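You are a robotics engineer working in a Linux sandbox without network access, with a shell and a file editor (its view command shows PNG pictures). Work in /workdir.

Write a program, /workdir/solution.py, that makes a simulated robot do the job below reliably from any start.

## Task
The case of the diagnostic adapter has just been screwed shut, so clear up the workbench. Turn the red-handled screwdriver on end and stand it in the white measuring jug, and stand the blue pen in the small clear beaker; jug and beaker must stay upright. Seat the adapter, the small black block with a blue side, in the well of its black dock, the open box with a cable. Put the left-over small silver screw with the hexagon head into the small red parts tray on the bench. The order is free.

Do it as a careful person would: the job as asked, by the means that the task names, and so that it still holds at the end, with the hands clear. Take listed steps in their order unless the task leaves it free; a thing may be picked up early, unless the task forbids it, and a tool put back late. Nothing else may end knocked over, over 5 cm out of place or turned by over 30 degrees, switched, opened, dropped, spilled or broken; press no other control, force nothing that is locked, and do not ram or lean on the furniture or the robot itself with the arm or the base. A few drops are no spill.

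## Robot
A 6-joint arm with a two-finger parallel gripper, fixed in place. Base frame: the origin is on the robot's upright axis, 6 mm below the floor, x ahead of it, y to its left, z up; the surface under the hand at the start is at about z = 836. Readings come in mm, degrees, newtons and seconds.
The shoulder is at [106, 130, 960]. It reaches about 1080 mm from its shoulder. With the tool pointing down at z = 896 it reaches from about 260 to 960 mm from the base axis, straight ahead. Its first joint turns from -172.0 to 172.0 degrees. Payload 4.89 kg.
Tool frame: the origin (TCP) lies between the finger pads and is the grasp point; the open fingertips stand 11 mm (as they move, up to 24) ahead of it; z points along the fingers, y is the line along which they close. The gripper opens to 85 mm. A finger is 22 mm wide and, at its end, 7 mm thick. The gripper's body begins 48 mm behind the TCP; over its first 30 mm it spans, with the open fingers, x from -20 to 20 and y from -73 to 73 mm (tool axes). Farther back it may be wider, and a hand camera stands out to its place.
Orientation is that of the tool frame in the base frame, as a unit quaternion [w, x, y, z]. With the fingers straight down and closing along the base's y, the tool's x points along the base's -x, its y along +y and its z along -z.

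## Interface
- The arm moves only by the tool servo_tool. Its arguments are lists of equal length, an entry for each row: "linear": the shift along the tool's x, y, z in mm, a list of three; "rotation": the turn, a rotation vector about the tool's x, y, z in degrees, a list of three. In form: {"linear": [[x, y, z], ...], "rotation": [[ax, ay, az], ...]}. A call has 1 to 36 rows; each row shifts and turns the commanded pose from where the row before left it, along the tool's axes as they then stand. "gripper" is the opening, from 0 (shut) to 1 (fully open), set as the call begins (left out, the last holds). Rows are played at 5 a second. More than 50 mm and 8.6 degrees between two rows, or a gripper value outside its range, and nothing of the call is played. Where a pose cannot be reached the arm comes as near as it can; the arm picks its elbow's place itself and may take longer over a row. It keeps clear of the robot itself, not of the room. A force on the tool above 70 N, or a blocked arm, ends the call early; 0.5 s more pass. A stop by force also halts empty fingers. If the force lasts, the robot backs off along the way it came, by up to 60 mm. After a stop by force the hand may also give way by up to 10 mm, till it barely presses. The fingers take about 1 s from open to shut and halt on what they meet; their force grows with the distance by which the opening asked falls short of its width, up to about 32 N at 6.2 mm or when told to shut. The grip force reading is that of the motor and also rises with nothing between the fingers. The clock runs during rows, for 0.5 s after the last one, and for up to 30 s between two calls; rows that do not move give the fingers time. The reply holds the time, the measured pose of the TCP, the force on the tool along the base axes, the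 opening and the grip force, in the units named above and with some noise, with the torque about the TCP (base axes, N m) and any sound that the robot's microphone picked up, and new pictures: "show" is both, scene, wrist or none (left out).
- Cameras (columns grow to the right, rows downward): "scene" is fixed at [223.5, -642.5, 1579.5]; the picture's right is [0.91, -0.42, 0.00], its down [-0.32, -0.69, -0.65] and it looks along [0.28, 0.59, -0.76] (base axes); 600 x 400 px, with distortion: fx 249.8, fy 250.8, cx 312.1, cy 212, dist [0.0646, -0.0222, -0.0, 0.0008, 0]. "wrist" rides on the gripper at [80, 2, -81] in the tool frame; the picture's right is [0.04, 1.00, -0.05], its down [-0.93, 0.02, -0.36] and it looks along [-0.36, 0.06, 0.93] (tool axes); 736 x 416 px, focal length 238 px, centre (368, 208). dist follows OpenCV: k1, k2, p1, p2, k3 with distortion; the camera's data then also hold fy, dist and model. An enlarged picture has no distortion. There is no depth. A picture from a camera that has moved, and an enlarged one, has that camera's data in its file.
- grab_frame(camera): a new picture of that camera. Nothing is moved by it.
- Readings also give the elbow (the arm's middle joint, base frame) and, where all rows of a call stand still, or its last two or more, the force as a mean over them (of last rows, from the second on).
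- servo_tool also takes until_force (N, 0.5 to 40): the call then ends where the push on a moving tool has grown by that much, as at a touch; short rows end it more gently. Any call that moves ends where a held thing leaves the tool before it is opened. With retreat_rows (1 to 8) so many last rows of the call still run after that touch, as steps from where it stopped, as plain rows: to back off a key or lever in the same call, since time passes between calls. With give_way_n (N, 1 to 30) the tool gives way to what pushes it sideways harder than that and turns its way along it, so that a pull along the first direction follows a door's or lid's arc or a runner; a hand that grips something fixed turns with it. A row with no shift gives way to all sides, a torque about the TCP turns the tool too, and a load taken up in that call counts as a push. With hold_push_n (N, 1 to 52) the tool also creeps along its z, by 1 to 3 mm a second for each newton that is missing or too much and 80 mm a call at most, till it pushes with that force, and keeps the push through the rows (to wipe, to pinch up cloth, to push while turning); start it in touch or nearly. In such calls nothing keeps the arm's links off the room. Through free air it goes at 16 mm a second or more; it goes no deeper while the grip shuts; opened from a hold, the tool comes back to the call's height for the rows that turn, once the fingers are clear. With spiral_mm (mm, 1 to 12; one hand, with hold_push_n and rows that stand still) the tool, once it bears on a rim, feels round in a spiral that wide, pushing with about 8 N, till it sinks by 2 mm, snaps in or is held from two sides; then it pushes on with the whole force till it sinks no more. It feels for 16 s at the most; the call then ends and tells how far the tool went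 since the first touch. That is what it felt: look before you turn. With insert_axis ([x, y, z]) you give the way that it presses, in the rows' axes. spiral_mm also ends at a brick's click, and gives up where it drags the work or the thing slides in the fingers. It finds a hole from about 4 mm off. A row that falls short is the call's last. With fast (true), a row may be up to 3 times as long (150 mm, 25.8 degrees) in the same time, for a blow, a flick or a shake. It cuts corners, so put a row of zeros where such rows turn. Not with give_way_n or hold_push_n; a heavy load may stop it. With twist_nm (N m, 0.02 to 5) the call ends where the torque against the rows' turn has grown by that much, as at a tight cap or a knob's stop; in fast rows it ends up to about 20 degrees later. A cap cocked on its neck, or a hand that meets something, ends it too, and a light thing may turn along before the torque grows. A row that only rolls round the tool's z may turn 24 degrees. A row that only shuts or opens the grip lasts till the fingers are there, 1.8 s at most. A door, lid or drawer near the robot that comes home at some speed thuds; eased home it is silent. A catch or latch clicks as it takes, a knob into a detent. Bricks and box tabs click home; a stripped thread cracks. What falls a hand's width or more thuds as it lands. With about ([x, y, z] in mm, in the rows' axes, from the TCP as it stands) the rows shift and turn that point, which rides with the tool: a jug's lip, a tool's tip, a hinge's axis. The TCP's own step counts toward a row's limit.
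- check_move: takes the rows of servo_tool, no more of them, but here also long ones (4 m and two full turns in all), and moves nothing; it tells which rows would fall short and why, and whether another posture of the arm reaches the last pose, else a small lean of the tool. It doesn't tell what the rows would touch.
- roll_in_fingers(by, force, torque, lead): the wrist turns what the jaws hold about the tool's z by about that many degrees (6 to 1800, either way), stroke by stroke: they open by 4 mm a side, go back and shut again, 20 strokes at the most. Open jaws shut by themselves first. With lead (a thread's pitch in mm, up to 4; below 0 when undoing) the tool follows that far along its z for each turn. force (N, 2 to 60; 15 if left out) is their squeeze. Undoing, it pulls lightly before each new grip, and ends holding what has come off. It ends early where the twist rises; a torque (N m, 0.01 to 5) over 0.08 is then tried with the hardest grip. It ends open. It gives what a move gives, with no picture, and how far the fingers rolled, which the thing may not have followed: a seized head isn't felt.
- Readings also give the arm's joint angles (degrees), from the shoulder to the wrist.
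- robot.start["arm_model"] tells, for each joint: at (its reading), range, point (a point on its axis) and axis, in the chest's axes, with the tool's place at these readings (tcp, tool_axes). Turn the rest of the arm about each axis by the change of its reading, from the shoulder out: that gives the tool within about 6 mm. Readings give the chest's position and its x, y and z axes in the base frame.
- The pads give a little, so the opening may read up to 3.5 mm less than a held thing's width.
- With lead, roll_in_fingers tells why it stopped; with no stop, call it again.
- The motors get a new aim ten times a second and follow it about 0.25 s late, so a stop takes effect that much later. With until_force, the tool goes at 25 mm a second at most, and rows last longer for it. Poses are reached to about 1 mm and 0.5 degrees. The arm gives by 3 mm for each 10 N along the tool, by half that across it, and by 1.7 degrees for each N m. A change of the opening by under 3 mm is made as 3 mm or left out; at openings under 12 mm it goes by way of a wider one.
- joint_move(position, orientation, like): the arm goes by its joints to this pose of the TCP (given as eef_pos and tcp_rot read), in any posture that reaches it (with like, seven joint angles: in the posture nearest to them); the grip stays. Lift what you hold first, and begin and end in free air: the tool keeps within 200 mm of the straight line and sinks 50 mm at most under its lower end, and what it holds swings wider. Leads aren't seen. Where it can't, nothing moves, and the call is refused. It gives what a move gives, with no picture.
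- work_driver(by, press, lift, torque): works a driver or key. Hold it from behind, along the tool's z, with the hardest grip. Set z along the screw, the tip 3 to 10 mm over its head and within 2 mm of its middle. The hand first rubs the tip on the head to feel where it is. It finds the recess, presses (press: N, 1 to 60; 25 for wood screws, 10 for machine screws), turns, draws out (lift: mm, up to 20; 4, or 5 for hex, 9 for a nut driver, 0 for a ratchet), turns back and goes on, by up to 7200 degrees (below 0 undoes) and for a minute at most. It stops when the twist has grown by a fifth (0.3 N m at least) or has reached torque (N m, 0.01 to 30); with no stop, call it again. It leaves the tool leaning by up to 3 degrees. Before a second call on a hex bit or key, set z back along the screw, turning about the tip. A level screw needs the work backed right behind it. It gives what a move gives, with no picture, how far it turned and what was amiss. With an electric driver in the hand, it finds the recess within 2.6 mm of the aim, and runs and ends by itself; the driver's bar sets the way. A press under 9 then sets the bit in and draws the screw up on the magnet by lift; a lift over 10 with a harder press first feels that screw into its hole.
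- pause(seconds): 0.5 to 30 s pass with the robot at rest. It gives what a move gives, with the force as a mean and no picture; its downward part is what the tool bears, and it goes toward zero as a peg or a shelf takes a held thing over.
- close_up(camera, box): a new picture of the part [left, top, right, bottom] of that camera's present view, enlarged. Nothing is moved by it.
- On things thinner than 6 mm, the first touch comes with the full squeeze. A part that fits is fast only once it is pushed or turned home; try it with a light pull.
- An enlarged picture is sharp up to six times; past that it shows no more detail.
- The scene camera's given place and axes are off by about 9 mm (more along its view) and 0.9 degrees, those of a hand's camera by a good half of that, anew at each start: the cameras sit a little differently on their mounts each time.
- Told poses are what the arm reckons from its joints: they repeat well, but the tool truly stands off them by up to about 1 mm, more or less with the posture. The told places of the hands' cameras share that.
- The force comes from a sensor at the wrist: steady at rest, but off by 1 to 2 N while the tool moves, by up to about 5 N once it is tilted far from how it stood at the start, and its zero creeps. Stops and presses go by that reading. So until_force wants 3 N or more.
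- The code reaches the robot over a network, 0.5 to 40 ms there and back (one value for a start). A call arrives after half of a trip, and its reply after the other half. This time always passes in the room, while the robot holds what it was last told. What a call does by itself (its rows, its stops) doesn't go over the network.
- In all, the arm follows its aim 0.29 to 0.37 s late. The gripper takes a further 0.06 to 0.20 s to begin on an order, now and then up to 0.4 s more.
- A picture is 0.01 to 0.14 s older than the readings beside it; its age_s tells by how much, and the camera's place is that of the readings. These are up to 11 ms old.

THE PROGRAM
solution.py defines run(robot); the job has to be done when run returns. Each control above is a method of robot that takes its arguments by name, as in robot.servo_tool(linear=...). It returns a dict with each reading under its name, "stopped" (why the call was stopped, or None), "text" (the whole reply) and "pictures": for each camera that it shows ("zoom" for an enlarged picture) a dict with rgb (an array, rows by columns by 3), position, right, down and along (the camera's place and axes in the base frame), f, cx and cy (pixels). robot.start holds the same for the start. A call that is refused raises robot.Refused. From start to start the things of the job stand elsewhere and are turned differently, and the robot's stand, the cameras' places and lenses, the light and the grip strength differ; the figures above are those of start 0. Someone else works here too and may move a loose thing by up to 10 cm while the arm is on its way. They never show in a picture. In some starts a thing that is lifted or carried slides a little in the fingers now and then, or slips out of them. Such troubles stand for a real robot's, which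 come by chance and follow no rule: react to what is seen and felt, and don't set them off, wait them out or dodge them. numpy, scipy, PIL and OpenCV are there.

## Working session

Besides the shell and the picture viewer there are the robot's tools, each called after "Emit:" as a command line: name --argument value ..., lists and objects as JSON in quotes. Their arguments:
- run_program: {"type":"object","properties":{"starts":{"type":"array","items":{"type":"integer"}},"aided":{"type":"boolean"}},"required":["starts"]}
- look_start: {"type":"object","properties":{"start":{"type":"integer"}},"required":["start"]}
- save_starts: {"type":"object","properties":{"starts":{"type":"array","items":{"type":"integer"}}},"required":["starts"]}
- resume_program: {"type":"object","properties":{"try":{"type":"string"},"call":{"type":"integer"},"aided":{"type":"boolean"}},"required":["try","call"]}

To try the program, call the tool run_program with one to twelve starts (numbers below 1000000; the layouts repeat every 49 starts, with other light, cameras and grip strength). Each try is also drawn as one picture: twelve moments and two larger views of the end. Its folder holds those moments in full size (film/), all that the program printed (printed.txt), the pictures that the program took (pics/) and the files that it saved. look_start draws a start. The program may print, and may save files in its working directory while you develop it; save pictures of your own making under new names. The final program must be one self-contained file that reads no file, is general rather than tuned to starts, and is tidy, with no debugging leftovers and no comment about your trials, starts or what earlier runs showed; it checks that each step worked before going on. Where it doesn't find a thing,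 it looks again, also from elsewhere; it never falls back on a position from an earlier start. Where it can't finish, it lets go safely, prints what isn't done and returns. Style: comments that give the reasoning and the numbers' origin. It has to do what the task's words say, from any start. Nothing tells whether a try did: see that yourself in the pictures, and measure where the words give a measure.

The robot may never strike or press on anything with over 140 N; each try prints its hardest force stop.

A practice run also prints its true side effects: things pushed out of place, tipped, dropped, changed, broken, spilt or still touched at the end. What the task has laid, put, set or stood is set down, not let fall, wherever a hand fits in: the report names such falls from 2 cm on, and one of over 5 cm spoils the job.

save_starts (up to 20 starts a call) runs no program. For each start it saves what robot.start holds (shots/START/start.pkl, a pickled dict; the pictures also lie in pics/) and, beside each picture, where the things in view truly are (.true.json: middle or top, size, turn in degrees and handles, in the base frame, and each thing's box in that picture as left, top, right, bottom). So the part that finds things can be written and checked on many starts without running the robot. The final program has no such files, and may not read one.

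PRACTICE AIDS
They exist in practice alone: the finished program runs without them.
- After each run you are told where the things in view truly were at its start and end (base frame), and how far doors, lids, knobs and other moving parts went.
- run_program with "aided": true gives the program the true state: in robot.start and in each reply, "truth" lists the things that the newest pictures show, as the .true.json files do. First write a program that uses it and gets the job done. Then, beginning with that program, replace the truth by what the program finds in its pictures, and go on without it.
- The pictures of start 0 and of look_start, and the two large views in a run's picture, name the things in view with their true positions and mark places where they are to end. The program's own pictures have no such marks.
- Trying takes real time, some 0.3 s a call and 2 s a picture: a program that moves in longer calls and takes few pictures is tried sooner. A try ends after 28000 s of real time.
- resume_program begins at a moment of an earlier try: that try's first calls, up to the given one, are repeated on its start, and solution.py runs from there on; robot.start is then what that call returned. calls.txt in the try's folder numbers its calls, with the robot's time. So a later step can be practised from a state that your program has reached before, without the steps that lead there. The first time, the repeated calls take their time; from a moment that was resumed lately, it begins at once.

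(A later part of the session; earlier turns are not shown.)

Emit:
run_program --starts '[203,205,207,209,212,213,214,216,217,218,221,222]' --aided true

```text
start 203: the program ran to its end; ended at 236 s after 123 calls; force stops 0; side effects: none; picture: runs/031_start203/film.png
truly, at the start (base frame, mm): screwdriver middle [353.0, 174.0, 851.0], turned 104.0 degrees; measuring jug middle [384.0, -262.0, 902.0], turned 82.0 degrees; pen middle [516.0, 157.0, 844.0], turned 48.0 degrees; beaker middle [882.0, -444.0, 877.0], turned -159.0 degrees; diagnostic adapter middle [748.0, 151.0, 864.0], turned -124.0 degrees; adapter dock well top [630.0, 292.0, 849.0], turned -26.0 degrees; adapter dock middle [630.0, 292.0, 855.0], turned -26.0 degrees; eight millimetre bolt middle [328.0, -51.0, 845.0], turned 53.0 degrees; parts tray middle [364.0, 457.0, 854.0], turned 78.0 degrees
truly, at the end (base frame, mm): screwdriver middle [393.0, -233.0, 933.0], turned -137.0 degrees; measuring jug middle [383.0, -263.0, 902.0], turned 82.0 degrees; pen middle [888.0, -459.0, 906.0], turned 127.0 degrees; beaker middle [882.0, -445.0, 877.0], turned -159.0 degrees; diagnostic adapter middle [630.0, 292.0, 874.0], turned 154.0 degrees; adapter dock well top [630.0, 292.0, 849.0], turned -26.0 degrees; adapter dock middle [630.0, 292.0, 855.0], turned -26.0 degrees; eight millimetre bolt middle [362.0, 456.0, 849.0], turned 168.0 degrees; parts tray middle [364.0, 457.0, 854.0], turned 78.0 degrees
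truly, parts that move: computer power key slides from 0 (shut) to 4 (open) mm: -0 at the start, -0 to -0 on the way, -0 at the end; sanitiser pump slides from 0 (shut) to 13 (open) mm: -0 at the start, -0 to -0 on the way, -0 at the end; remote power key slides from 0 (shut) to 4 (open) mm: -0 at the start, -0 to -0 on the way, -0 at the end; workbench drawer lock turns from 0 (shut) to 90 (open) degrees: 90 at the start, 90 to 90 on the way, 90 at the end; workbench left drawer slides from 0 (shut) to 440 (open) mm: 0 at the start, 0 to 0 on the way, 0 at the end
All four things are seen to be in their places.

start 205: the program ran to its end; ended at 268 s after 138 calls; force stops 0; side effects: none; picture: runs/031_start205/film.png
truly, at the start (base frame, mm): screwdriver middle [569.0, 3.0, 834.0], turned 73.0 degrees; measuring jug middle [255.0, -282.0, 884.0], turned 59.0 degrees; pen middle [608.0, -98.0, 826.0], turned -149.0 degrees; beaker middle [747.0, -533.0, 859.0], turned -33.0 degrees; diagnostic adapter middle [697.0, -177.0, 847.0], turned 131.0 degrees; adapter dock well top [952.0, -242.0, 831.0], turned 54.0 degrees; adapter dock middle [952.0, -242.0, 838.0], turned 54.0 degrees; eight millimetre bolt middle [384.0, -138.0, 828.0], turned 34.0 degrees; parts tray middle [813.0, 148.0, 837.0], turned -15.0 degrees
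truly, at the end (base frame, mm): screwdriver middle [254.0, -263.0, 915.0], turned -5.0 degrees; measuring jug middle [255.0, -281.0, 884.0], turned 59.0 degrees; pen middle [744.0, -551.0, 892.0], turned 75.0 degrees; beaker middle [747.0, -533.0, 859.0], turned -33.0 degrees; diagnostic adapter middle [951.0, -237.0, 857.0], turned 54.0 degrees; adapter dock well top [952.0, -242.0, 831.0], turned 54.0 degrees; adapter dock middle [952.0, -242.0, 838.0], turned 54.0 degrees; eight millimetre bolt middle [812.0, 145.0, 832.0], turned -105.0 degrees; parts tray middle [813.0, 148.0, 837.0], turned -15.0 degrees
truly, parts that move: computer power key slides from 0 (shut) to 4 (open) mm: -0 at the start, -0 to -0 on the way, -0 at the end; sanitiser pump slides from 0 (shut) to 13 (open) mm: -0 at the start, -0 to -0 on the way, -0 at the end; remote power key slides from 0 (shut) to 4 (open) mm: -0 at the start, -0 to -0 on the way, -0 at the end
Setback: the adapter seems to have been moved.
All four things are seen to be in their places.

start 207: the program ran to its end; ended at 248 s after 126 calls; force stops 0; side effects: none; picture: runs/031_start207/film.png
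truly, at the start (base frame, mm): screwdriver middle [636.0, -39.0, 847.0], turned 129.0 degrees; measuring jug middle [305.0, -400.0, 898.0], turned -81.0 degrees; pen middle [810.0, -24.0, 840.0], turned 46.0 degrees; beaker middle [693.0, -648.0, 873.0], turned 76.0 degrees; diagnostic adapter middle [853.0, -303.0, 860.0], turned 26.0 degrees; adapter dock well top [968.0, -82.0, 845.0], turned 111.0 degrees; adapter dock middle [968.0, -82.0, 851.0], turned 111.0 degrees; eight millimetre bolt middle [583.0, -133.0, 842.0], turned -90.0 degrees; parts tray middle [801.0, 177.0, 850.0], turned -114.0 degrees
truly, at the end (base frame, mm): screwdriver middle [317.0, -415.0, 929.0], turned -149.0 degrees; measuring jug middle [304.0, -402.0, 898.0], turned -81.0 degrees; pen middle [700.0, -662.0, 901.0], turned 118.0 degrees; beaker middle [693.0, -648.0, 873.0], turned 76.0 degrees; diagnostic adapter middle [969.0, -82.0, 870.0], turned -70.0 degrees; adapter dock well top [968.0, -82.0, 845.0], turned 111.0 degrees; adapter dock middle [968.0, -82.0, 851.0], turned 111.0 degrees; eight millimetre bolt middle [802.0, 175.0, 846.0], turned 156.0 degrees; parts tray middle [801.0, 177.0, 850.0], turned -114.0 degrees
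truly, parts that move: computer power key slides from 0 (shut) to 4 (open) mm: -0 at the start, -0 to -0 on the way, -0 at the end; sanitiser pump slides from 0 (shut) to 13 (open) mm: -0 at the start, -0 to -0 on the way, -0 at the end; remote power key slides from 0 (shut) to 4 (open) mm: -0 at the start, -0 to -0 on the way, -0 at the end
Setback: the screwdriver seems to have been moved.
All four things are seen to be in their places.

start 209: the program ran to its end; ended at 264 s after 135 calls; force stops 0; side effects: none; picture: runs/031_start209/film.png
truly, at the start (base frame, mm): screwdriver middle [364.0, -171.0, 837.0], turned 120.0 degrees; measuring jug middle [1.0, -669.0, 887.0], turned 150.0 degrees; pen middle [515.0, -260.0, 829.0], turned 20.0 degrees; beaker middle [454.0, -826.0, 862.0], turned 77.0 degrees; diagnostic adapter middle [604.0, -416.0, 850.0], turned 11.0 degrees; adapter dock well top [974.0, -219.0, 834.0], turned 66.0 degrees; adapter dock middle [974.0, -219.0, 841.0], turned 66.0 degrees; eight millimetre bolt middle [279.0, -446.0, 831.0], turned -71.0 degrees; parts tray middle [519.0, -12.0, 840.0], turned 6.0 degrees
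truly, at the end (base frame, mm): screwdriver middle [-27.0, -666.0, 918.0], turned 34.0 degrees; measuring jug middle [1.0, -669.0, 887.0], turned 150.0 degrees; pen middle [461.0, -840.0, 891.0], turned 116.0 degrees; beaker middle [454.0, -826.0, 862.0], turned 77.0 degrees; diagnostic adapter middle [973.0, -219.0, 860.0], turned 66.0 degrees; adapter dock well top [974.0, -219.0, 834.0], turned 66.0 degrees; adapter dock middle [974.0, -219.0, 841.0], turned 66.0 degrees; eight millimetre bolt middle [520.0, -13.0, 835.0], turned -84.0 degrees; parts tray middle [519.0, -12.0, 840.0], turned 6.0 degrees
truly, parts that move: computer power key slides from 0 (shut) to 4 (open) mm: -0 at the start, -0 to -0 on the way, -0 at the end; sanitiser pump slides from 0 (shut) to 13 (open) mm: -0 at the start, -0 to -0 on the way, -0 at the end; remote power key slides from 0 (shut) to 4 (open) mm: -0 at the start, -0 to -0 on the way, -0 at the end
Setback: the adapter slipped out of the fingers.
All four things are seen to be in their places.

start 212: the program ran to its end; ended at 254 s after 138 calls; force stops 0; side effects: none; picture: runs/031_start212/film.png
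truly, at the start (base frame, mm): screwdriver middle [531.0, 130.0, 847.0], turned -75.0 degrees; measuring jug middle [434.0, -146.0, 898.0], turned 26.0 degrees; pen middle [416.0, 198.0, 840.0], turned -128.0 degrees; beaker middle [934.0, -243.0, 873.0], turned 148.0 degrees; diagnostic adapter middle [812.0, 160.0, 860.0], turned 60.0 degrees; adapter dock well top [860.0, 494.0, 845.0], turned -153.0 degrees; adapter dock middle [860.0, 494.0, 851.0], turned -153.0 degrees; eight millimetre bolt middle [408.0, 98.0, 842.0], turned 68.0 degrees; parts tray middle [369.0, 394.0, 850.0], turned -176.0 degrees; sanitiser pump middle [832.0, -66.0, 1020.0], slid to -0.0 (shut 0.0, open 13.0); computer power key middle [655.0, -460.0, 995.0], slid to -0.0 (shut 0.0, open 4.0); report sheet middle [676.0, -134.0, 836.0], its own corners [[576.0, -286.0, 836.0], [786.0, -279.0, 836.0], [776.0, 18.0, 836.0], [567.0, 11.0, 836.0]], 100% lying open
truly, at the end (base frame, mm): screwdriver middle [458.0, -126.0, 929.0], turned -117.0 degrees; measuring jug middle [434.0, -146.0, 898.0], turned 26.0 degrees; pen middle [949.0, -248.0, 901.0], turned 161.0 degrees; beaker middle [935.0, -243.0, 873.0], turned 148.0 degrees; diagnostic adapter middle [859.0, 493.0, 870.0], turned -154.0 degrees; adapter dock well top [860.0, 494.0, 845.0], turned -153.0 degrees; adapter dock middle [860.0, 494.0, 851.0], turned -153.0 degrees; eight millimetre bolt middle [371.0, 396.0, 846.0], turned 94.0 degrees; parts tray middle [369.0, 394.0, 850.0], turned -176.0 degrees; sanitiser pump middle [832.0, -66.0, 1020.0], slid to -0.0 (shut 0.0, open 13.0); computer power key middle [655.0, -460.0, 995.0], slid to -0.0 (shut 0.0, open 4.0); report sheet middle [676.0, -134.0, 836.0],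 its own corners [[576.0, -286.0, 836.0], [786.0, -279.0, 836.0], [776.0, 18.0, 836.0], [567.0, 11.0, 836.0]], 100% lying open
truly, parts that move: sanitiser pump slides from 0 (shut) to 13 (open) mm: -0 at the start, -0 to -0 on the way, -0 at the end; computer power key slides from 0 (shut) to 4 (open) mm: -0 at the start, -0 to -0 on the way, -0 at the end; remote power key slides from 0 (shut) to 4 (open) mm: -0 at the start, -0 to -0 on the way, -0 at the end; workbench drawer lock turns from 0 (shut) to 90 (open) degrees: 90 at the start, 90 to 90 on the way, 90 at the end; workbench left drawer slides from 0 (shut) to 440 (open) mm: 0 at the start, 0 to 0 on the way, 0 at the end; workbench right drawer slides from 0 (shut) to 440 (open) mm: 0 at the start, 0 to 0 on the way, 0 at the end; workbench left door turns from 0 (shut) to 105 (open) degrees: 0 at the start, 0 to 0 on the way, 0 at the end
Setback: the adapter slipped out of the fingers.
All four things are seen to be in their places.

start 213: the program ran to its end; ended at 251 s after 138 calls; force stops 0; side effects: none; picture: runs/031_start213/film.png
truly, at the start (base frame, mm): screwdriver middle [567.0, -115.0, 837.0], turned 16.0 degrees; measuring jug middle [225.0, -331.0, 888.0], turned -160.0 degrees; pen middle [496.0, -57.0, 830.0], turned 41.0 degrees; beaker middle [592.0, -673.0, 863.0], turned 31.0 degrees; diagnostic adapter middle [884.0, -314.0, 850.0], turned 119.0 degrees; adapter dock well top [888.0, -177.0, 835.0], turned -45.0 degrees; adapter dock middle [888.0, -177.0, 841.0], turned -45.0 degrees; eight millimetre bolt middle [395.0, -257.0, 831.0], turned 133.0 degrees; parts tray middle [744.0, 60.0, 840.0], turned 170.0 degrees; computer power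 key middle [322.0, -665.0, 985.0], slid to -0.0 (shut 0.0, open 4.0)
truly, at the end (base frame, mm): screwdriver middle [194.0, -333.0, 918.0], turned -13.0 degrees; measuring jug middle [225.0, -332.0, 888.0], turned -161.0 degrees; pen middle [598.0, -688.0, 891.0], turned 118.0 degrees; beaker middle [592.0, -674.0, 863.0], turned 31.0 degrees; diagnostic adapter middle [887.0, -177.0, 860.0], turned 135.0 degrees; adapter dock well top [888.0, -177.0, 835.0], turned -45.0 degrees; adapter dock middle [888.0, -177.0, 841.0], turned -45.0 degrees; eight millimetre bolt middle [745.0, 60.0, 835.0], turned 80.0 degrees; parts tray middle [744.0, 60.0, 840.0], turned 170.0 degrees; computer power key middle [322.0, -665.0, 985.0], slid to -0.0 (shut 0.0, open 4.0)
truly, parts that move: computer power key slides from 0 (shut) to 4 (open) mm: -0 at the start, -0 to -0 on the way, -0 at the end; sanitiser pump slides from 0 (shut) to 13 (open) mm: -0 at the start, -0 to -0 on the way, -0 at the end; remote power key slides from 0 (shut) to 4 (open) mm: -0 at the start, -0 to -0 on the way, -0 at the end; workbench left drawer slides from 0 (shut) to 440 (open) mm: 0 at the start, 0 to 0 on the way, 0 at the end; workbench right drawer slides from 0 (shut) to 440 (open) mm: 0 at the start, 0 to 0 on the way, 0 at the end; workbench drawer lock turns from 0 (shut) to 90 (open) degrees: 90 at the start, 90 to 90 on the way, 90 at the end; workbench right door turns from 0 (shut) to 105 (open) degrees: 0 at the start, 0 to 0 on the way, 0 at the end
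Setback: the pen slipped out of the fingers.
All four things are seen to be in their places.

start 214: the program ran to its end; ended at 256 s after 139 calls; force stops 0; side effects: none; picture: runs/031_start214/film.png
truly, at the start (base frame, mm): screwdriver middle [538.0, -167.0, 843.0], turned -101.0 degrees; measuring jug middle [259.0, -448.0, 894.0], turned 54.0 degrees; pen middle [634.0, -254.0, 836.0], turned -172.0 degrees; beaker middle [491.0, -744.0, 869.0], turned -65.0 degrees; diagnostic adapter middle [412.0, -303.0, 856.0], turned 131.0 degrees; adapter dock well top [668.0, -21.0, 841.0], turned 17.0 degrees; adapter dock middle [668.0, -21.0, 847.0], turned 17.0 degrees; eight millimetre bolt middle [406.0, -103.0, 838.0], turned -105.0 degrees; parts tray middle [513.0, 58.0, 846.0], turned -133.0 degrees
truly, at the end (base frame, mm): screwdriver middle [280.0, -426.0, 925.0], turned -150.0 degrees; measuring jug middle [259.0, -449.0, 894.0], turned 54.0 degrees; pen middle [500.0, -757.0, 897.0], turned 123.0 degrees; beaker middle [492.0, -744.0, 869.0], turned -65.0 degrees; diagnostic adapter middle [668.0, -22.0, 866.0], turned -162.0 degrees; adapter dock well top [668.0, -21.0, 841.0], turned 17.0 degrees; adapter dock middle [668.0, -21.0, 847.0], turned 17.0 degrees; eight millimetre bolt middle [514.0, 57.0, 842.0], turned -12.0 degrees; parts tray middle [513.0, 58.0, 846.0], turned -133.0 degrees
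truly, parts that move: computer power key slides from 0 (shut) to 4 (open) mm: -0 at the start, -0 to -0 on the way, -0 at the end; sanitiser pump slides from 0 (shut) to 13 (open) mm: -0 at the start, -0 to -0 on the way, -0 at the end; remote power key slides from 0 (shut) to 4 (open) mm: -0 at the start, -0 to -0 on the way, -0 at the end; workbench left drawer slides from 0 (shut) to 440 (open) mm: 0 at the start, 0 to 0 on the way, 0 at the end; workbench drawer lock turns from 0 (shut) to 90 (open) degrees: 90 at the start, 90 to 90 on the way, 90 at the end
Setback: the fingers missed the screw.
All four things are seen to be in their places.

start 216: the program ran to its end; ended at 235 s after 125 calls; force stops 0; side effects: none; picture: runs/031_start216/film.png
truly, at the start (base frame, mm): screwdriver middle [588.0, -43.0, 852.0], turned 168.0 degrees; measuring jug middle [317.0, -296.0, 902.0], turned 75.0 degrees; pen middle [694.0, -115.0, 844.0], turned 41.0 degrees; beaker middle [763.0, -570.0, 877.0], turned -81.0 degrees; diagnostic adapter middle [770.0, -214.0, 865.0], turned -47.0 degrees; adapter dock well top [924.0, -168.0, 849.0], turned -4.0 degrees; adapter dock middle [924.0, -168.0, 856.0], turned -4.0 degrees; eight millimetre bolt middle [404.0, -58.0, 846.0], turned -102.0 degrees; parts tray middle [708.0, 226.0, 855.0], turned -9.0 degrees; computer power key middle [386.0, -595.0, 999.0], slid to -0.0 (shut 0.0, open 4.0); small computer middle [471.0, -662.0, 1000.0], turned -128.0 degrees; car key middle [459.0, -509.0, 847.0], turned -48.0 degrees
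truly, at the end (base frame, mm): screwdriver middle [312.0, -274.0, 933.0], turned 0.0 degrees; measuring jug middle [319.0, -295.0, 902.0], turned 76.0 degrees; pen middle [774.0, -582.0, 905.0], turned 136.0 degrees; beaker middle [763.0, -570.0, 877.0], turned -81.0 degrees; diagnostic adapter middle [924.0, -169.0, 875.0], turned -4.0 degrees; adapter dock well top [924.0, -168.0, 849.0], turned -4.0 degrees; adapter dock middle [924.0, -168.0, 856.0], turned -4.0 degrees; eight millimetre bolt middle [709.0, 228.0, 850.0], turned 81.0 degrees; parts tray middle [708.0, 226.0, 855.0], turned -9.0 degrees; computer power key middle [386.0, -595.0, 999.0], slid to -0.0 (shut 0.0, open 4.0); small computer middle [471.0, -662.0, 1000.0], turned -128.0 degrees; car key middle [459.0, -509.0, 847.0], turned -48.0 degrees
truly, parts that move: computer power key slides from 0 (shut) to 4 (open) mm: -0 at the start, -0 to -0 on the way, -0 at the end; sanitiser pump slides from 0 (shut) to 13 (open) mm: -0 at the start, -0 to -0 on the way, -0 at the end; remote power key slides from 0 (shut) to 4 (open) mm: -0 at the start, -0 to -0 on the way, -0 at the end; workbench right drawer slides from 0 (shut) to 440 (open) mm: 0 at the start, 0 to 0 on the way, 0 at the end; workbench drawer lock turns from 0 (shut) to 90 (open) degrees: 90 at the start, 90 to 90 on the way, 90 at the end; workbench left drawer slides from 0 (shut) to 440 (open) mm: 0 at the start, 0 to 0 on the way, 0 at the end; workbench right door turns from 0 (shut) to 105 (open) degrees: 0 at the start, 0 to 0 on the way, 0 at the end; workbench left door turns from 0 (shut) to 105 (open) degrees: 0 at the start, 0 to 0 on the way, 0 at the end
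All four things are seen to be in their places.

start 217: the program ran to its end; ended at 308 s after 160 calls; force stops 0; side effects: none; picture: runs/031_start217/film.png
truly, at the start (base frame, mm): screwdriver middle [534.0, -10.0, 848.0], turned 79.0 degrees; measuring jug middle [412.0, -302.0, 899.0], turned 177.0 degrees; pen middle [764.0, -89.0, 841.0], turned 89.0 degrees; beaker middle [807.0, -549.0, 874.0], turned -92.0 degrees; diagnostic adapter middle [930.0, -76.0, 861.0], turned -20.0 degrees; adapter dock well top [971.0, 116.0, 846.0], turned -60.0 degrees; adapter dock middle [971.0, 116.0, 852.0], turned -60.0 degrees; eight millimetre bolt middle [313.0, -231.0, 843.0], turned 47.0 degrees; parts tray middle [389.0, 121.0, 851.0], turned -101.0 degrees
truly, at the end (base frame, mm): screwdriver middle [400.0, -293.0, 930.0], turned -133.0 degrees; measuring jug middle [412.0, -302.0, 899.0], turned 177.0 degrees; pen middle [817.0, -560.0, 902.0], turned 128.0 degrees; beaker middle [807.0, -549.0, 874.0], turned -91.0 degrees; diagnostic adapter middle [971.0, 116.0, 871.0], turned -59.0 degrees; adapter dock well top [971.0, 116.0, 846.0], turned -60.0 degrees; adapter dock middle [971.0, 116.0, 852.0], turned -60.0 degrees; eight millimetre bolt middle [389.0, 122.0, 847.0], turned 139.0 degrees; parts tray middle [389.0, 121.0, 851.0], turned -101.0 degrees; computer power key middle [594.0, -633.0, 996.0], slid to -0.0 (shut 0.0, open 4.0)
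truly, parts that move: computer power key slides from 0 (shut) to 4 (open) mm: -0 at the start, -0 to -0 on the way, -0 at the end; sanitiser pump slides from 0 (shut) to 13 (open) mm: -0 at the start, -0 to -0 on the way, -0 at the end; remote power key slides from 0 (shut) to 4 (open) mm: -0 at the start, -0 to -0 on the way, -0 at the end
Setback: the adapter slipped out of the fingers.
Setback: the screw slipped out of the fingers.
All four things are seen to be in their places.

start 218: the program ran to its end; ended at 245 s after 122 calls; force stops 0; side effects: none; picture: runs/031_start218/film.png
truly, at the start (base frame, mm): screwdriver middle [461.0, 67.0, 851.0], turned 47.0 degrees; measuring jug middle [391.0, -279.0, 902.0], turned -123.0 degrees; pen middle [591.0, 22.0, 844.0], turned 47.0 degrees; beaker middle [992.0, -264.0, 877.0], turned -12.0 degrees; diagnostic adapter middle [696.0, 57.0, 864.0], turned 75.0 degrees; adapter dock well top [857.0, 347.0, 849.0], turned -11.0 degrees; adapter dock middle [857.0, 347.0, 855.0], turned -11.0 degrees; eight millimetre bolt middle [347.0, -83.0, 846.0], turned 133.0 degrees; parts tray middle [326.0, 541.0, 854.0], turned -15.0 degrees; computer power key middle [670.0, -504.0, 999.0], slid to -0.0 (shut 0.0, open 4.0); small computer middle [777.0, -493.0, 999.0], turned -84.0 degrees
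truly, at the end (base frame, mm): screwdriver middle [387.0, -290.0, 933.0], turned -133.0 degrees; measuring jug middle [389.0, -281.0, 902.0], turned -123.0 degrees; pen middle [988.0, -280.0, 905.0], turned 78.0 degrees; beaker middle [992.0, -265.0, 877.0], turned -12.0 degrees; diagnostic adapter middle [857.0, 348.0, 874.0], turned 169.0 degrees; adapter dock well top [857.0, 347.0, 849.0], turned -11.0 degrees; adapter dock middle [857.0, 347.0, 855.0], turned -11.0 degrees; eight millimetre bolt middle [328.0, 542.0, 850.0], turned -105.0 degrees; parts tray middle [326.0, 541.0, 854.0], turned -15.0 degrees; computer power key middle [670.0, -504.0, 999.0], slid to -0.0 (shut 0.0, open 4.0); small computer middle [777.0, -493.0, 999.0], turned -84.0 degrees
truly, parts that move: computer power key slides from 0 (shut) to 4 (open) mm: -0 at the start, -0 to -0 on the way, -0 at the end; sanitiser pump slides from 0 (shut) to 13 (open) mm: -0 at the start, -0 to -0 on the way, -0 at the end; remote power key slides from 0 (shut) to 4 (open) mm: -0 at the start, -0 to -0 on the way, -0 at the end
All four things are seen to be in their places.

start 221: the program ran to its end; ended at 246 s after 135 calls; force stops 0; side effects: none; picture: runs/031_start221/film.png
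truly, at the start (base frame, mm): screwdriver middle [497.0, -267.0, 844.0], turned -135.0 degrees; measuring jug middle [92.0, -640.0, 894.0], turned -53.0 degrees; pen middle [291.0, -385.0, 836.0], turned -163.0 degrees; beaker middle [469.0, -887.0, 869.0], turned -12.0 degrees; diagnostic adapter middle [559.0, -393.0, 857.0], turned -77.0 degrees; adapter dock well top [809.0, -403.0, 841.0], turned -66.0 degrees; adapter dock middle [809.0, -403.0, 848.0], turned -66.0 degrees; eight millimetre bolt middle [217.0, -269.0, 838.0], turned -57.0 degrees; parts tray middle [594.0, 23.0, 847.0], turned -77.0 degrees
truly, at the end (base frame, mm): screwdriver middle [103.0, -665.0, 925.0], turned 77.0 degrees; measuring jug middle [93.0, -637.0, 894.0], turned -53.0 degrees; pen middle [477.0, -899.0, 898.0], turned 118.0 degrees; beaker middle [468.0, -886.0, 869.0], turned -11.0 degrees; diagnostic adapter middle [809.0, -403.0, 867.0], turned -66.0 degrees; adapter dock well top [809.0, -403.0, 841.0], turned -66.0 degrees; adapter dock middle [809.0, -403.0, 848.0], turned -66.0 degrees; eight millimetre bolt middle [595.0, 21.0, 842.0], turned 13.0 degrees; parts tray middle [594.0, 23.0, 847.0], turned -77.0 degrees
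truly, parts that move: computer power key slides from 0 (shut) to 4 (open) mm: -0 at the start, -0 to -0 on the way, -0 at the end; sanitiser pump slides from 0 (shut) to 13 (open) mm: -0 at the start, -0 to -0 on the way, -0 at the end; remote power key slides from 0 (shut) to 4 (open) mm: -0 at the start, -0 to -0 on the way, -0 at the end; workbench right drawer slides from 0 (shut) to 440 (open) mm: 0 at the start, 0 to 0 on the way, 0 at the end; workbench right door turns from 0 (shut) to 105 (open) degrees: 0 at the start, 0 to 0 on the way, 0 at the end
Setback: the screwdriver slipped out of the fingers.
All four things are seen to be in their places.

start 222: the program ran to its end; ended at 414 s after 225 calls; force stops 0; side effects: none; picture: runs/031_start222/film.png
truly, at the start (base frame, mm): screwdriver middle [634.0, -221.0, 842.0], turned 6.0 degrees; measuring jug middle [211.0, -538.0, 893.0], turned -24.0 degrees; pen middle [473.0, -389.0, 835.0], turned 89.0 degrees; beaker middle [574.0, -732.0, 868.0], turned -23.0 degrees; diagnostic adapter middle [694.0, -371.0, 855.0], turned -153.0 degrees; adapter dock well top [852.0, -489.0, 840.0], turned 14.0 degrees; adapter dock middle [852.0, -489.0, 846.0], turned 14.0 degrees; eight millimetre bolt middle [410.0, -224.0, 837.0], turned 77.0 degrees; parts tray middle [826.0, -68.0, 845.0], turned 135.0 degrees
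truly, at the end (base frame, mm): screwdriver middle [222.0, -548.0, 924.0], turned 72.0 degrees; measuring jug middle [207.0, -530.0, 893.0], turned -19.0 degrees; pen middle [587.0, -742.0, 896.0], turned 140.0 degrees; beaker middle [575.0, -733.0, 868.0], turned -23.0 degrees; diagnostic adapter middle [852.0, -490.0, 865.0], turned -166.0 degrees; adapter dock well top [852.0, -489.0, 840.0], turned 14.0 degrees; adapter dock middle [852.0, -489.0, 846.0], turned 14.0 degrees; eight millimetre bolt middle [826.0, -71.0, 841.0], turned -135.0 degrees; parts tray middle [826.0, -68.0, 845.0], turned 135.0 degrees
truly, parts that move: computer power key slides from 0 (shut) to 4 (open) mm: -0 at the start, -0 to -0 on the way, -0 at the end; sanitiser pump slides from 0 (shut) to 13 (open) mm: -0 at the start, -0 to -0 on the way, -0 at the end; remote power key slides from 0 (shut) to 4 (open) mm: -0 at the start, -0 to -0 on the way, -0 at the end; workbench drawer lock turns from 0 (shut) to 90 (open) degrees: 90 at the start, 90 to 90 on the way, 90 at the end; workbench left drawer slides from 0 (shut) to 440 (open) mm: 0 at the start, 0 to 0 on the way, 0 at the end; workbench right drawer slides from 0 (shut) to 440 (open) mm: 0 at the start, 0 to 0 on the way, 0 at the end
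Setback: the pen slipped out of the fingers.
Setback: the screwdriver slipped out of the fingers.
Setback: the screwdriver slipped out of the fingers.
Setback: the screwdriver slipped out of the fingers.
Setback: the screwdriver slipped out of the fingers.
All four things are seen to be in their places.
```

```bash
cd /workdir && ls && ls runs | tail -20 && cat dev/build.sh && wc -l src/*.py && cat dev/tr.sh
```

```text
dev
pics
runs
shots
solution.py
src
start0
028_start203
028_start205
028_start206
028_start207
028_start210
028_start220
029_start206
030_start206
031_start203
031_start205
031_start207
031_start209
031_start212
031_start213
031_start214
031_start216
031_start217
031_start218
031_start221
031_start222
#!/bin/bash
# usage: build.sh [extra dev files appended]; with none, the final program (trace lines stripped)
cd /workdir
if [ $# -eq 0 ]; then cat src/*.py | grep -v "^ *say(" > solution.py; else cat src/*.py "$@" > solution.py; fi
python -c "import ast;ast.parse(open('solution.py').read())"
   12 src/00_header.py
  106 src/10_geometry.py
  105 src/20_kinematics.py
  237 src/30_views.py
  360 src/40_things.py
  118 src/50_arm.py
  246 src/60_room.py
  146 src/70_chores.py
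  444 src/80_job.py
 1774 total
#!/bin/bash
for r in "$@"; do echo "== $r"; grep -E 'SETBACK|MOVED|INHAND|STOP|LAY|SEARCH' $r/trace.txt | cut -c1-170; done
```

```bash
cd /workdir && ls runs/031_start205 && cat runs/031_start205/printed.txt | tail -20 && cat runs/031_start205/trace.txt | tail -80
```

```text
calls.txt
film
film.png
log.pkl
pics
printed.txt
solution.py
trace.txt
Setback: the adapter seems to have been moved.
All four things are seen to be in their places.
 51  88.0   feel [-0.1 -0.5 -0.3] F [-0.5, 1.2, -1.8]
 53  91.4   feel [ 0.1 -0.6  8.1] F [-0.1, 1.2, -0.2]
 53  91.4   swept [1. 1. 0.] short 0.1
 54  93.0   gap 60.0 -> 60.5
 55  94.7    MOVED diagnostic adapter [950.0, -240.0, 857.0] -> [951.0, -237.0, 857.0] 54.0 0
 55  94.7   route 1 [-33  37  53 106  76 103] room 76 0.0s
 57  96.8   route 1 [ -7  42  51 112 122 114] room 116 0.0s
 59  99.2   label [5.2 4.2] [4.5 4. ]
 59  99.2   done? adapter True 0.70
 59  99.2   route 1 [-98 -38 113  78  80 104] room 40 0.0s
 61 104.5   find jug 0.83 (-0.6,1.7|-2)
 61 104.5   route 1 [ -8  32  54  88  80 102] room 140 0.0s
 63 109.3   find tray 1.04 (-1.1,-1.0|-0)
 63 109.3   route 1 [-39  -3 116 104  93 -15] room 101 0.0s
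 65 113.1   find screw 1.00 (-3.1,1.7|1)
 65 113.1   grasp w 13 skew 0 x 3 tilt 0 0.2s
 65 113.1 TAKE SCREW
 65 113.1   rise 0 descent 90
 65 113.1   route 1 [-45 -20 129 108  90  99] room 113 0.0s
 67 122.3   feel [0.9 0.  1. ] F [-0.4, 0.5, 0.3]
 68 122.3   find screw 1.00 (-0.5,3.2|1)
 71 127.7   feel [-0.1  0.5  4.2] F [-0.8, 1.1, 0.7]
 73 131.1   gap 0 -> 12.5
 74 132.8 SET_DOWN SCREW
 74 132.8   route 1 [  1  42  68 109  90 -74] room 31 0.0s
 76 143.9    INHAND off [ 3.6  0.8 -0.5 -0.4] gap 12.5
 77 143.9   home tray 43710 0.05
 79 148.7   feel [0.5 0.6 8.3] F [-0.7, 0.2, 1.1]
 80 148.7   home tray 65469 0.03
 81 150.6   gap 27.0 -> 27.2
 82 152.2   route 1 [ -7  32  52  87  80 102] room 140 0.0s
 84 158.2   route 1 [-26  18 110 143  47  93] room 108 0.0s
 86 160.5   athome 1.00
 86 160.5   done? screw True 0.93
 86 160.5   route 2 [-53  41  47  96  83 136] room 33 0.0s
 88 164.7   find beaker 0.82 (1.0,0.8)
 88 164.7   route 2 [-26  23  85  98  88  14] room 99 0.0s
 90 170.5   find pen 1.04 (2.7,-0.6|0)
 90 170.5   grasp w 9 skew 0 x -58 tilt 20 3.6s
 90 170.5 TAKE PEN
 90 170.5   route 1 [-14  29  88 102 104 -43] room 31 0.0s
 92 177.4   find pen 1.02 (2.1,1.1|0)
 95 183.1   feel [-0.5  0.   4.2] F [0.0, 1.1, 1.0]
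 97 186.3   gap 0 -> 9.0
 98 186.3   along 0.0
 99 186.3    INHAND off [-2.7  0.7 -0.4 -0.3] gap None
100 188.1 SET_DOWN PEN
100 188.1   route 3 [-54  39  84 183  73  10] room 23 0.2s
102 196.3   slid [-1.   2.1 -1. ]
103 196.3   home beaker 0 0.00
105 202.9   feel [-0.2  0.2  0.2] F [-0.1, 1.0, 0.3]
106 202.9   home beaker 10320 0.00
107 204.8   gap 23.0 -> 22.7
108 206.8   route 2 [-52  42  43  92  83 136] room 25 0.0s
110 212.4   route 1 [-68  24 100 151  52 135] room 36 0.0s
112 214.6   athome 1.00
112 214.6   done? pen True 0.93
112 214.6   route 2 [-98 -38 113  78  80 104] room 41 0.0s
114 218.9   find jug 0.83 (-0.4,1.7|-3)
114 218.9   route 1 [-17  15  86  91  88  13] room 140 0.0s
116 224.6   find screwdriver 1.03 (-3.3,2.4|-0)
116 224.6   grasp w 24 skew 0 x -67 tilt 34 0.9s
116 224.6 TAKE SCREWDRIVER
116 224.6   route 1 [-39   9 120 115  59  64] room 34 0.0s
118 228.9   find screwdriver 1.03 (-0.4,2.4|0)
121 233.8   feel [-0.2 -0.6  0.8] F [0.5, 0.4, -0.4]
122 235.8   gap 0 -> 24.0
123 235.8   along 6.0
125 237.6 SET_DOWN SCREWDRIVER
125 237.6   route 2 [-63 -16 105  70 119 126] room 19 0.0s
127 244.2   slid [ 0. -0.  0.]
128 244.2   home jug 84 0.00
130 252.8   feel [-0.2 -0.3  0.6] F [-0.8, 0.0, -0.5]
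131 252.8   home jug 24432 0.00
132 254.7   gap 38.0 -> 38.1
133 256.7   route 1 [-56 -34 111  86 104 143] room 135 0.0s
135 259.1   route 1 [-72  13  56  47  92 132] room 140 0.0s
137 261.5   athome 1.00
137 261.5   done? screwdriver True 0.53
137 261.5   route 1 [-50 -10  83  73  90 -50] room 140 0.0s
```

View /workdir/runs/031_start205/film.png

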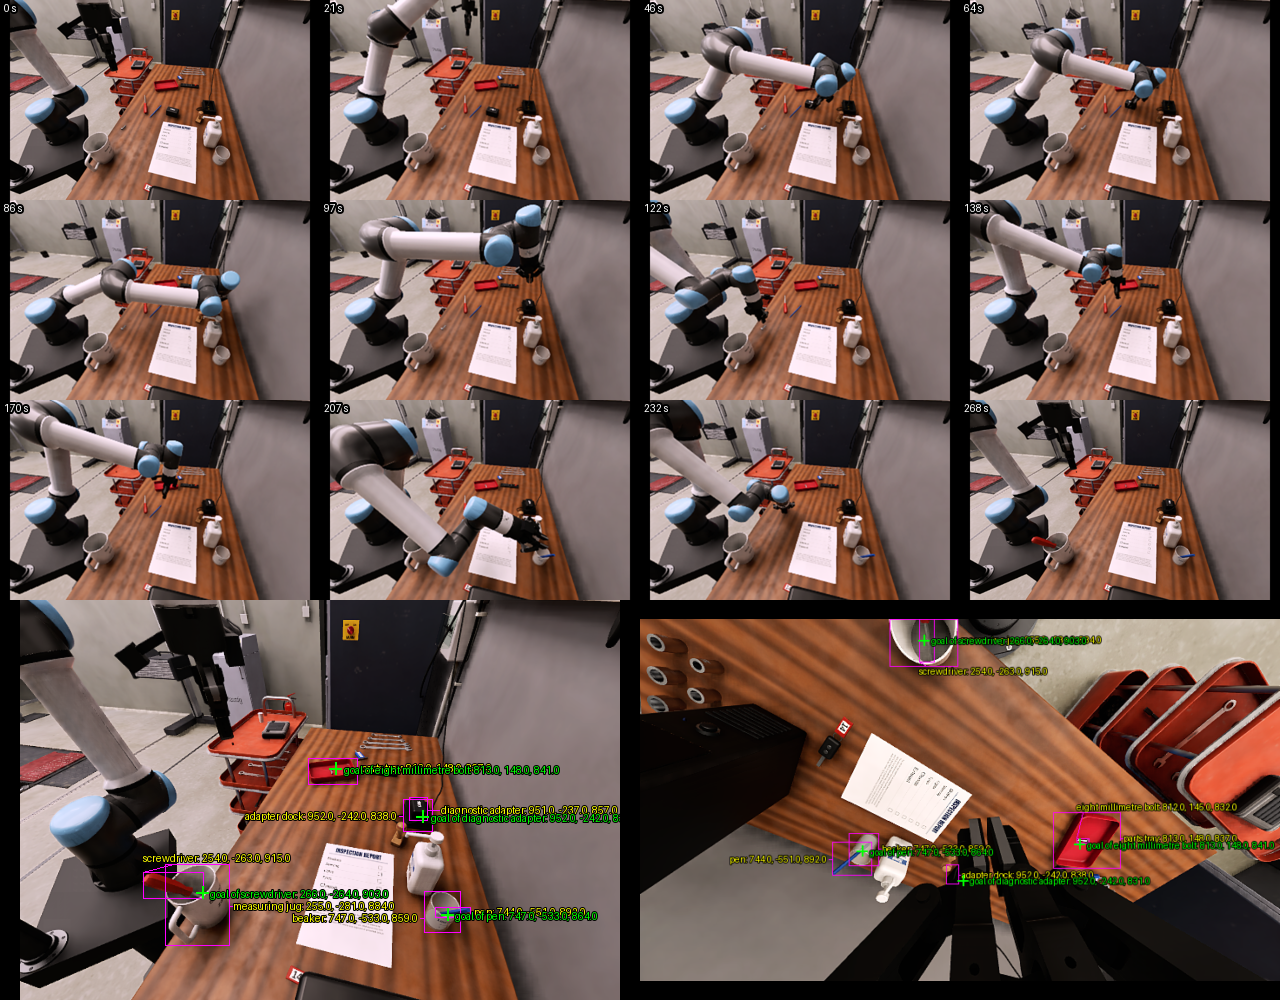

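```bash
cd /workdir && ls runs/031_start205/pics | tr '\n' ' '; ls runs/031_start205/film; cat dev/lg.py
```

```text
000_scene.json 000_scene.png 000_wrist.json 000_wrist.png 001_wrist.json 001_wrist.png 003_wrist.json 003_wrist.png 005_wrist.json 005_wrist.png 008_wrist.json 008_wrist.png 010_wrist.json 010_wrist.png 013_wrist.json 013_wrist.png 015_wrist.json 015_wrist.png 018_wrist.json 018_wrist.png 020_wrist.json 020_wrist.png 023_zoom.json 023_zoom.png 025_zoom.json 025_zoom.png 027_zoom.json 027_zoom.png 030_zoom.json 030_zoom.png 032_zoom.json 032_zoom.png 035_zoom.json 035_zoom.png 037_zoom.json 037_zoom.png 040_zoom.json 040_zoom.png 046_zoom.json 046_zoom.png 051_wrist.json 051_wrist.png 053_wrist.json 053_wrist.png 070_zoom.json 070_zoom.png 072_zoom.json 072_zoom.png 075_zoom.json 075_zoom.png 077_zoom.json 077_zoom.png 080_zoom.json 080_zoom.png 084_zoom.json 084_zoom.png 095_wrist.json 095_wrist.png 099_wrist.json 099_wrist.png 104_zoom.json 104_zoom.png 106_zoom.json 106_zoom.png 108_zoom.json 108_zoom.png 111_zoom.json 111_zoom.png 113_zoom.json 113_zoom.png 120_wrist.json 120_wrist.png 121_zoom.json 121_zoom.png 125_zoom.json 125_zoom.png 126_wrist.json 126_wrist.png 129_wrist.json 129_wrist.png 134_zoom.json 134_zoom.png 136_zoom.json 136_zoom.png 139_zoom.json 139_zoom.png 141_zoom.json 141_zoom.png 143_zoom.json 143_zoom.png 149_wrist.json 149_wrist.png 150_zoom.json 150_zoom.png 153_zoom.json 153_zoom.png 154_wrist.json 154_wrist.png 158_wrist.json 158_wrist.png 162_zoom.json 162_zoom.png 164_zoom.json 164_zoom.png 00_0s.png
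01_21s.png
02_46s.png
03_64s.png
04_86s.png
05_97s.png
06_122s.png
07_138s.png
08_170s.png
09_207s.png
10_232s.png
11_268s.png
import sys; sys.path.insert(0,'dev')
from t4 import *
KINDS={k.name:k for k in Room.KINDS}
def load(run):
    log=pickle.load(open(run+'/log.pkl','rb')); T={}; R={}
    for e in log:
        for p in e['pictures'].values():
            if p['rgb'].ndim<3: p['rgb']=cv2.imdecode(p['rgb'],1)
        T={**T,**{t['name']:t for t in e.get('truth') or []}}; e['T']=T
        if 'eef_pos' in e: R=e
        e['R']=R
    return log
def arm_at(log,i):
    class R: start=log[0]
    arm=Arm(R); arm.reading=log[i]['R']; arm.mount=next(e for e in log if 'belief' in e)['belief']['mount']; return arm
def view_at(log,i,hide=True):
    e=log[i]; arm=arm_at(log,i); c,p=list(e['pictures'].items())[-1]
    if i==0: p=e['pictures']['wrist']
    elif e['args'].get('camera')=='scene': return View(p)
    v=arm.view_of(p); b=e.get('belief')
    if b and b['load'] and hide:
        for pc in KINDS[b['load'][0]].pieces: v.hide(apply(arm.pose@b['load'][1],pc))
    return v
def survey_of(log): return [view_at(log,i) for i,e in enumerate(log) if 'wrist' in e['pictures'] and 'belief' not in e]
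def pic(log,i,g=.7):
    e=log[i]; im=(255*(list(e['pictures'].values())[-1]['rgb'][:,:,::-1]/255)**g).astype(np.uint8).copy()
    cv2.putText(im,'%d %s'%(i,e['stage']),(3,28),0,1,(0,255,255),2); return im
def save(ims,n,sc,f='/tmp/b.png'): cv2.imwrite(f,cv2.resize(tile(ims,n),None,fx=sc,fy=sc,interpolation=cv2.INTER_AREA))
if __name__=='__main__':
    log=load(sys.argv[1]); n=int(sys.argv[2]); sc=float(sys.argv[3]); lo=int(sys.argv[4]); hi=int(sys.argv[5]) if len(sys.argv)>5 else 999
    save([pic(log,i) for i,e in enumerate(log) if e['pictures'] and lo<=i<=hi],n,sc)
def job_at(log,i):
    class R: start=log[0]
    j=Job(R); j.arm=arm_at(log,i); b=log[i]['belief']; j.room=Room(b['bench']); j.room.places={KINDS[k]:v for k,v in b['places'].items()}
    j.planner=Planner(j.arm,j.room); return j
```

```bash
cd /workdir && python dev/lg.py runs/031_start205 2 0.8 102 112
```

```text
(no output)
```

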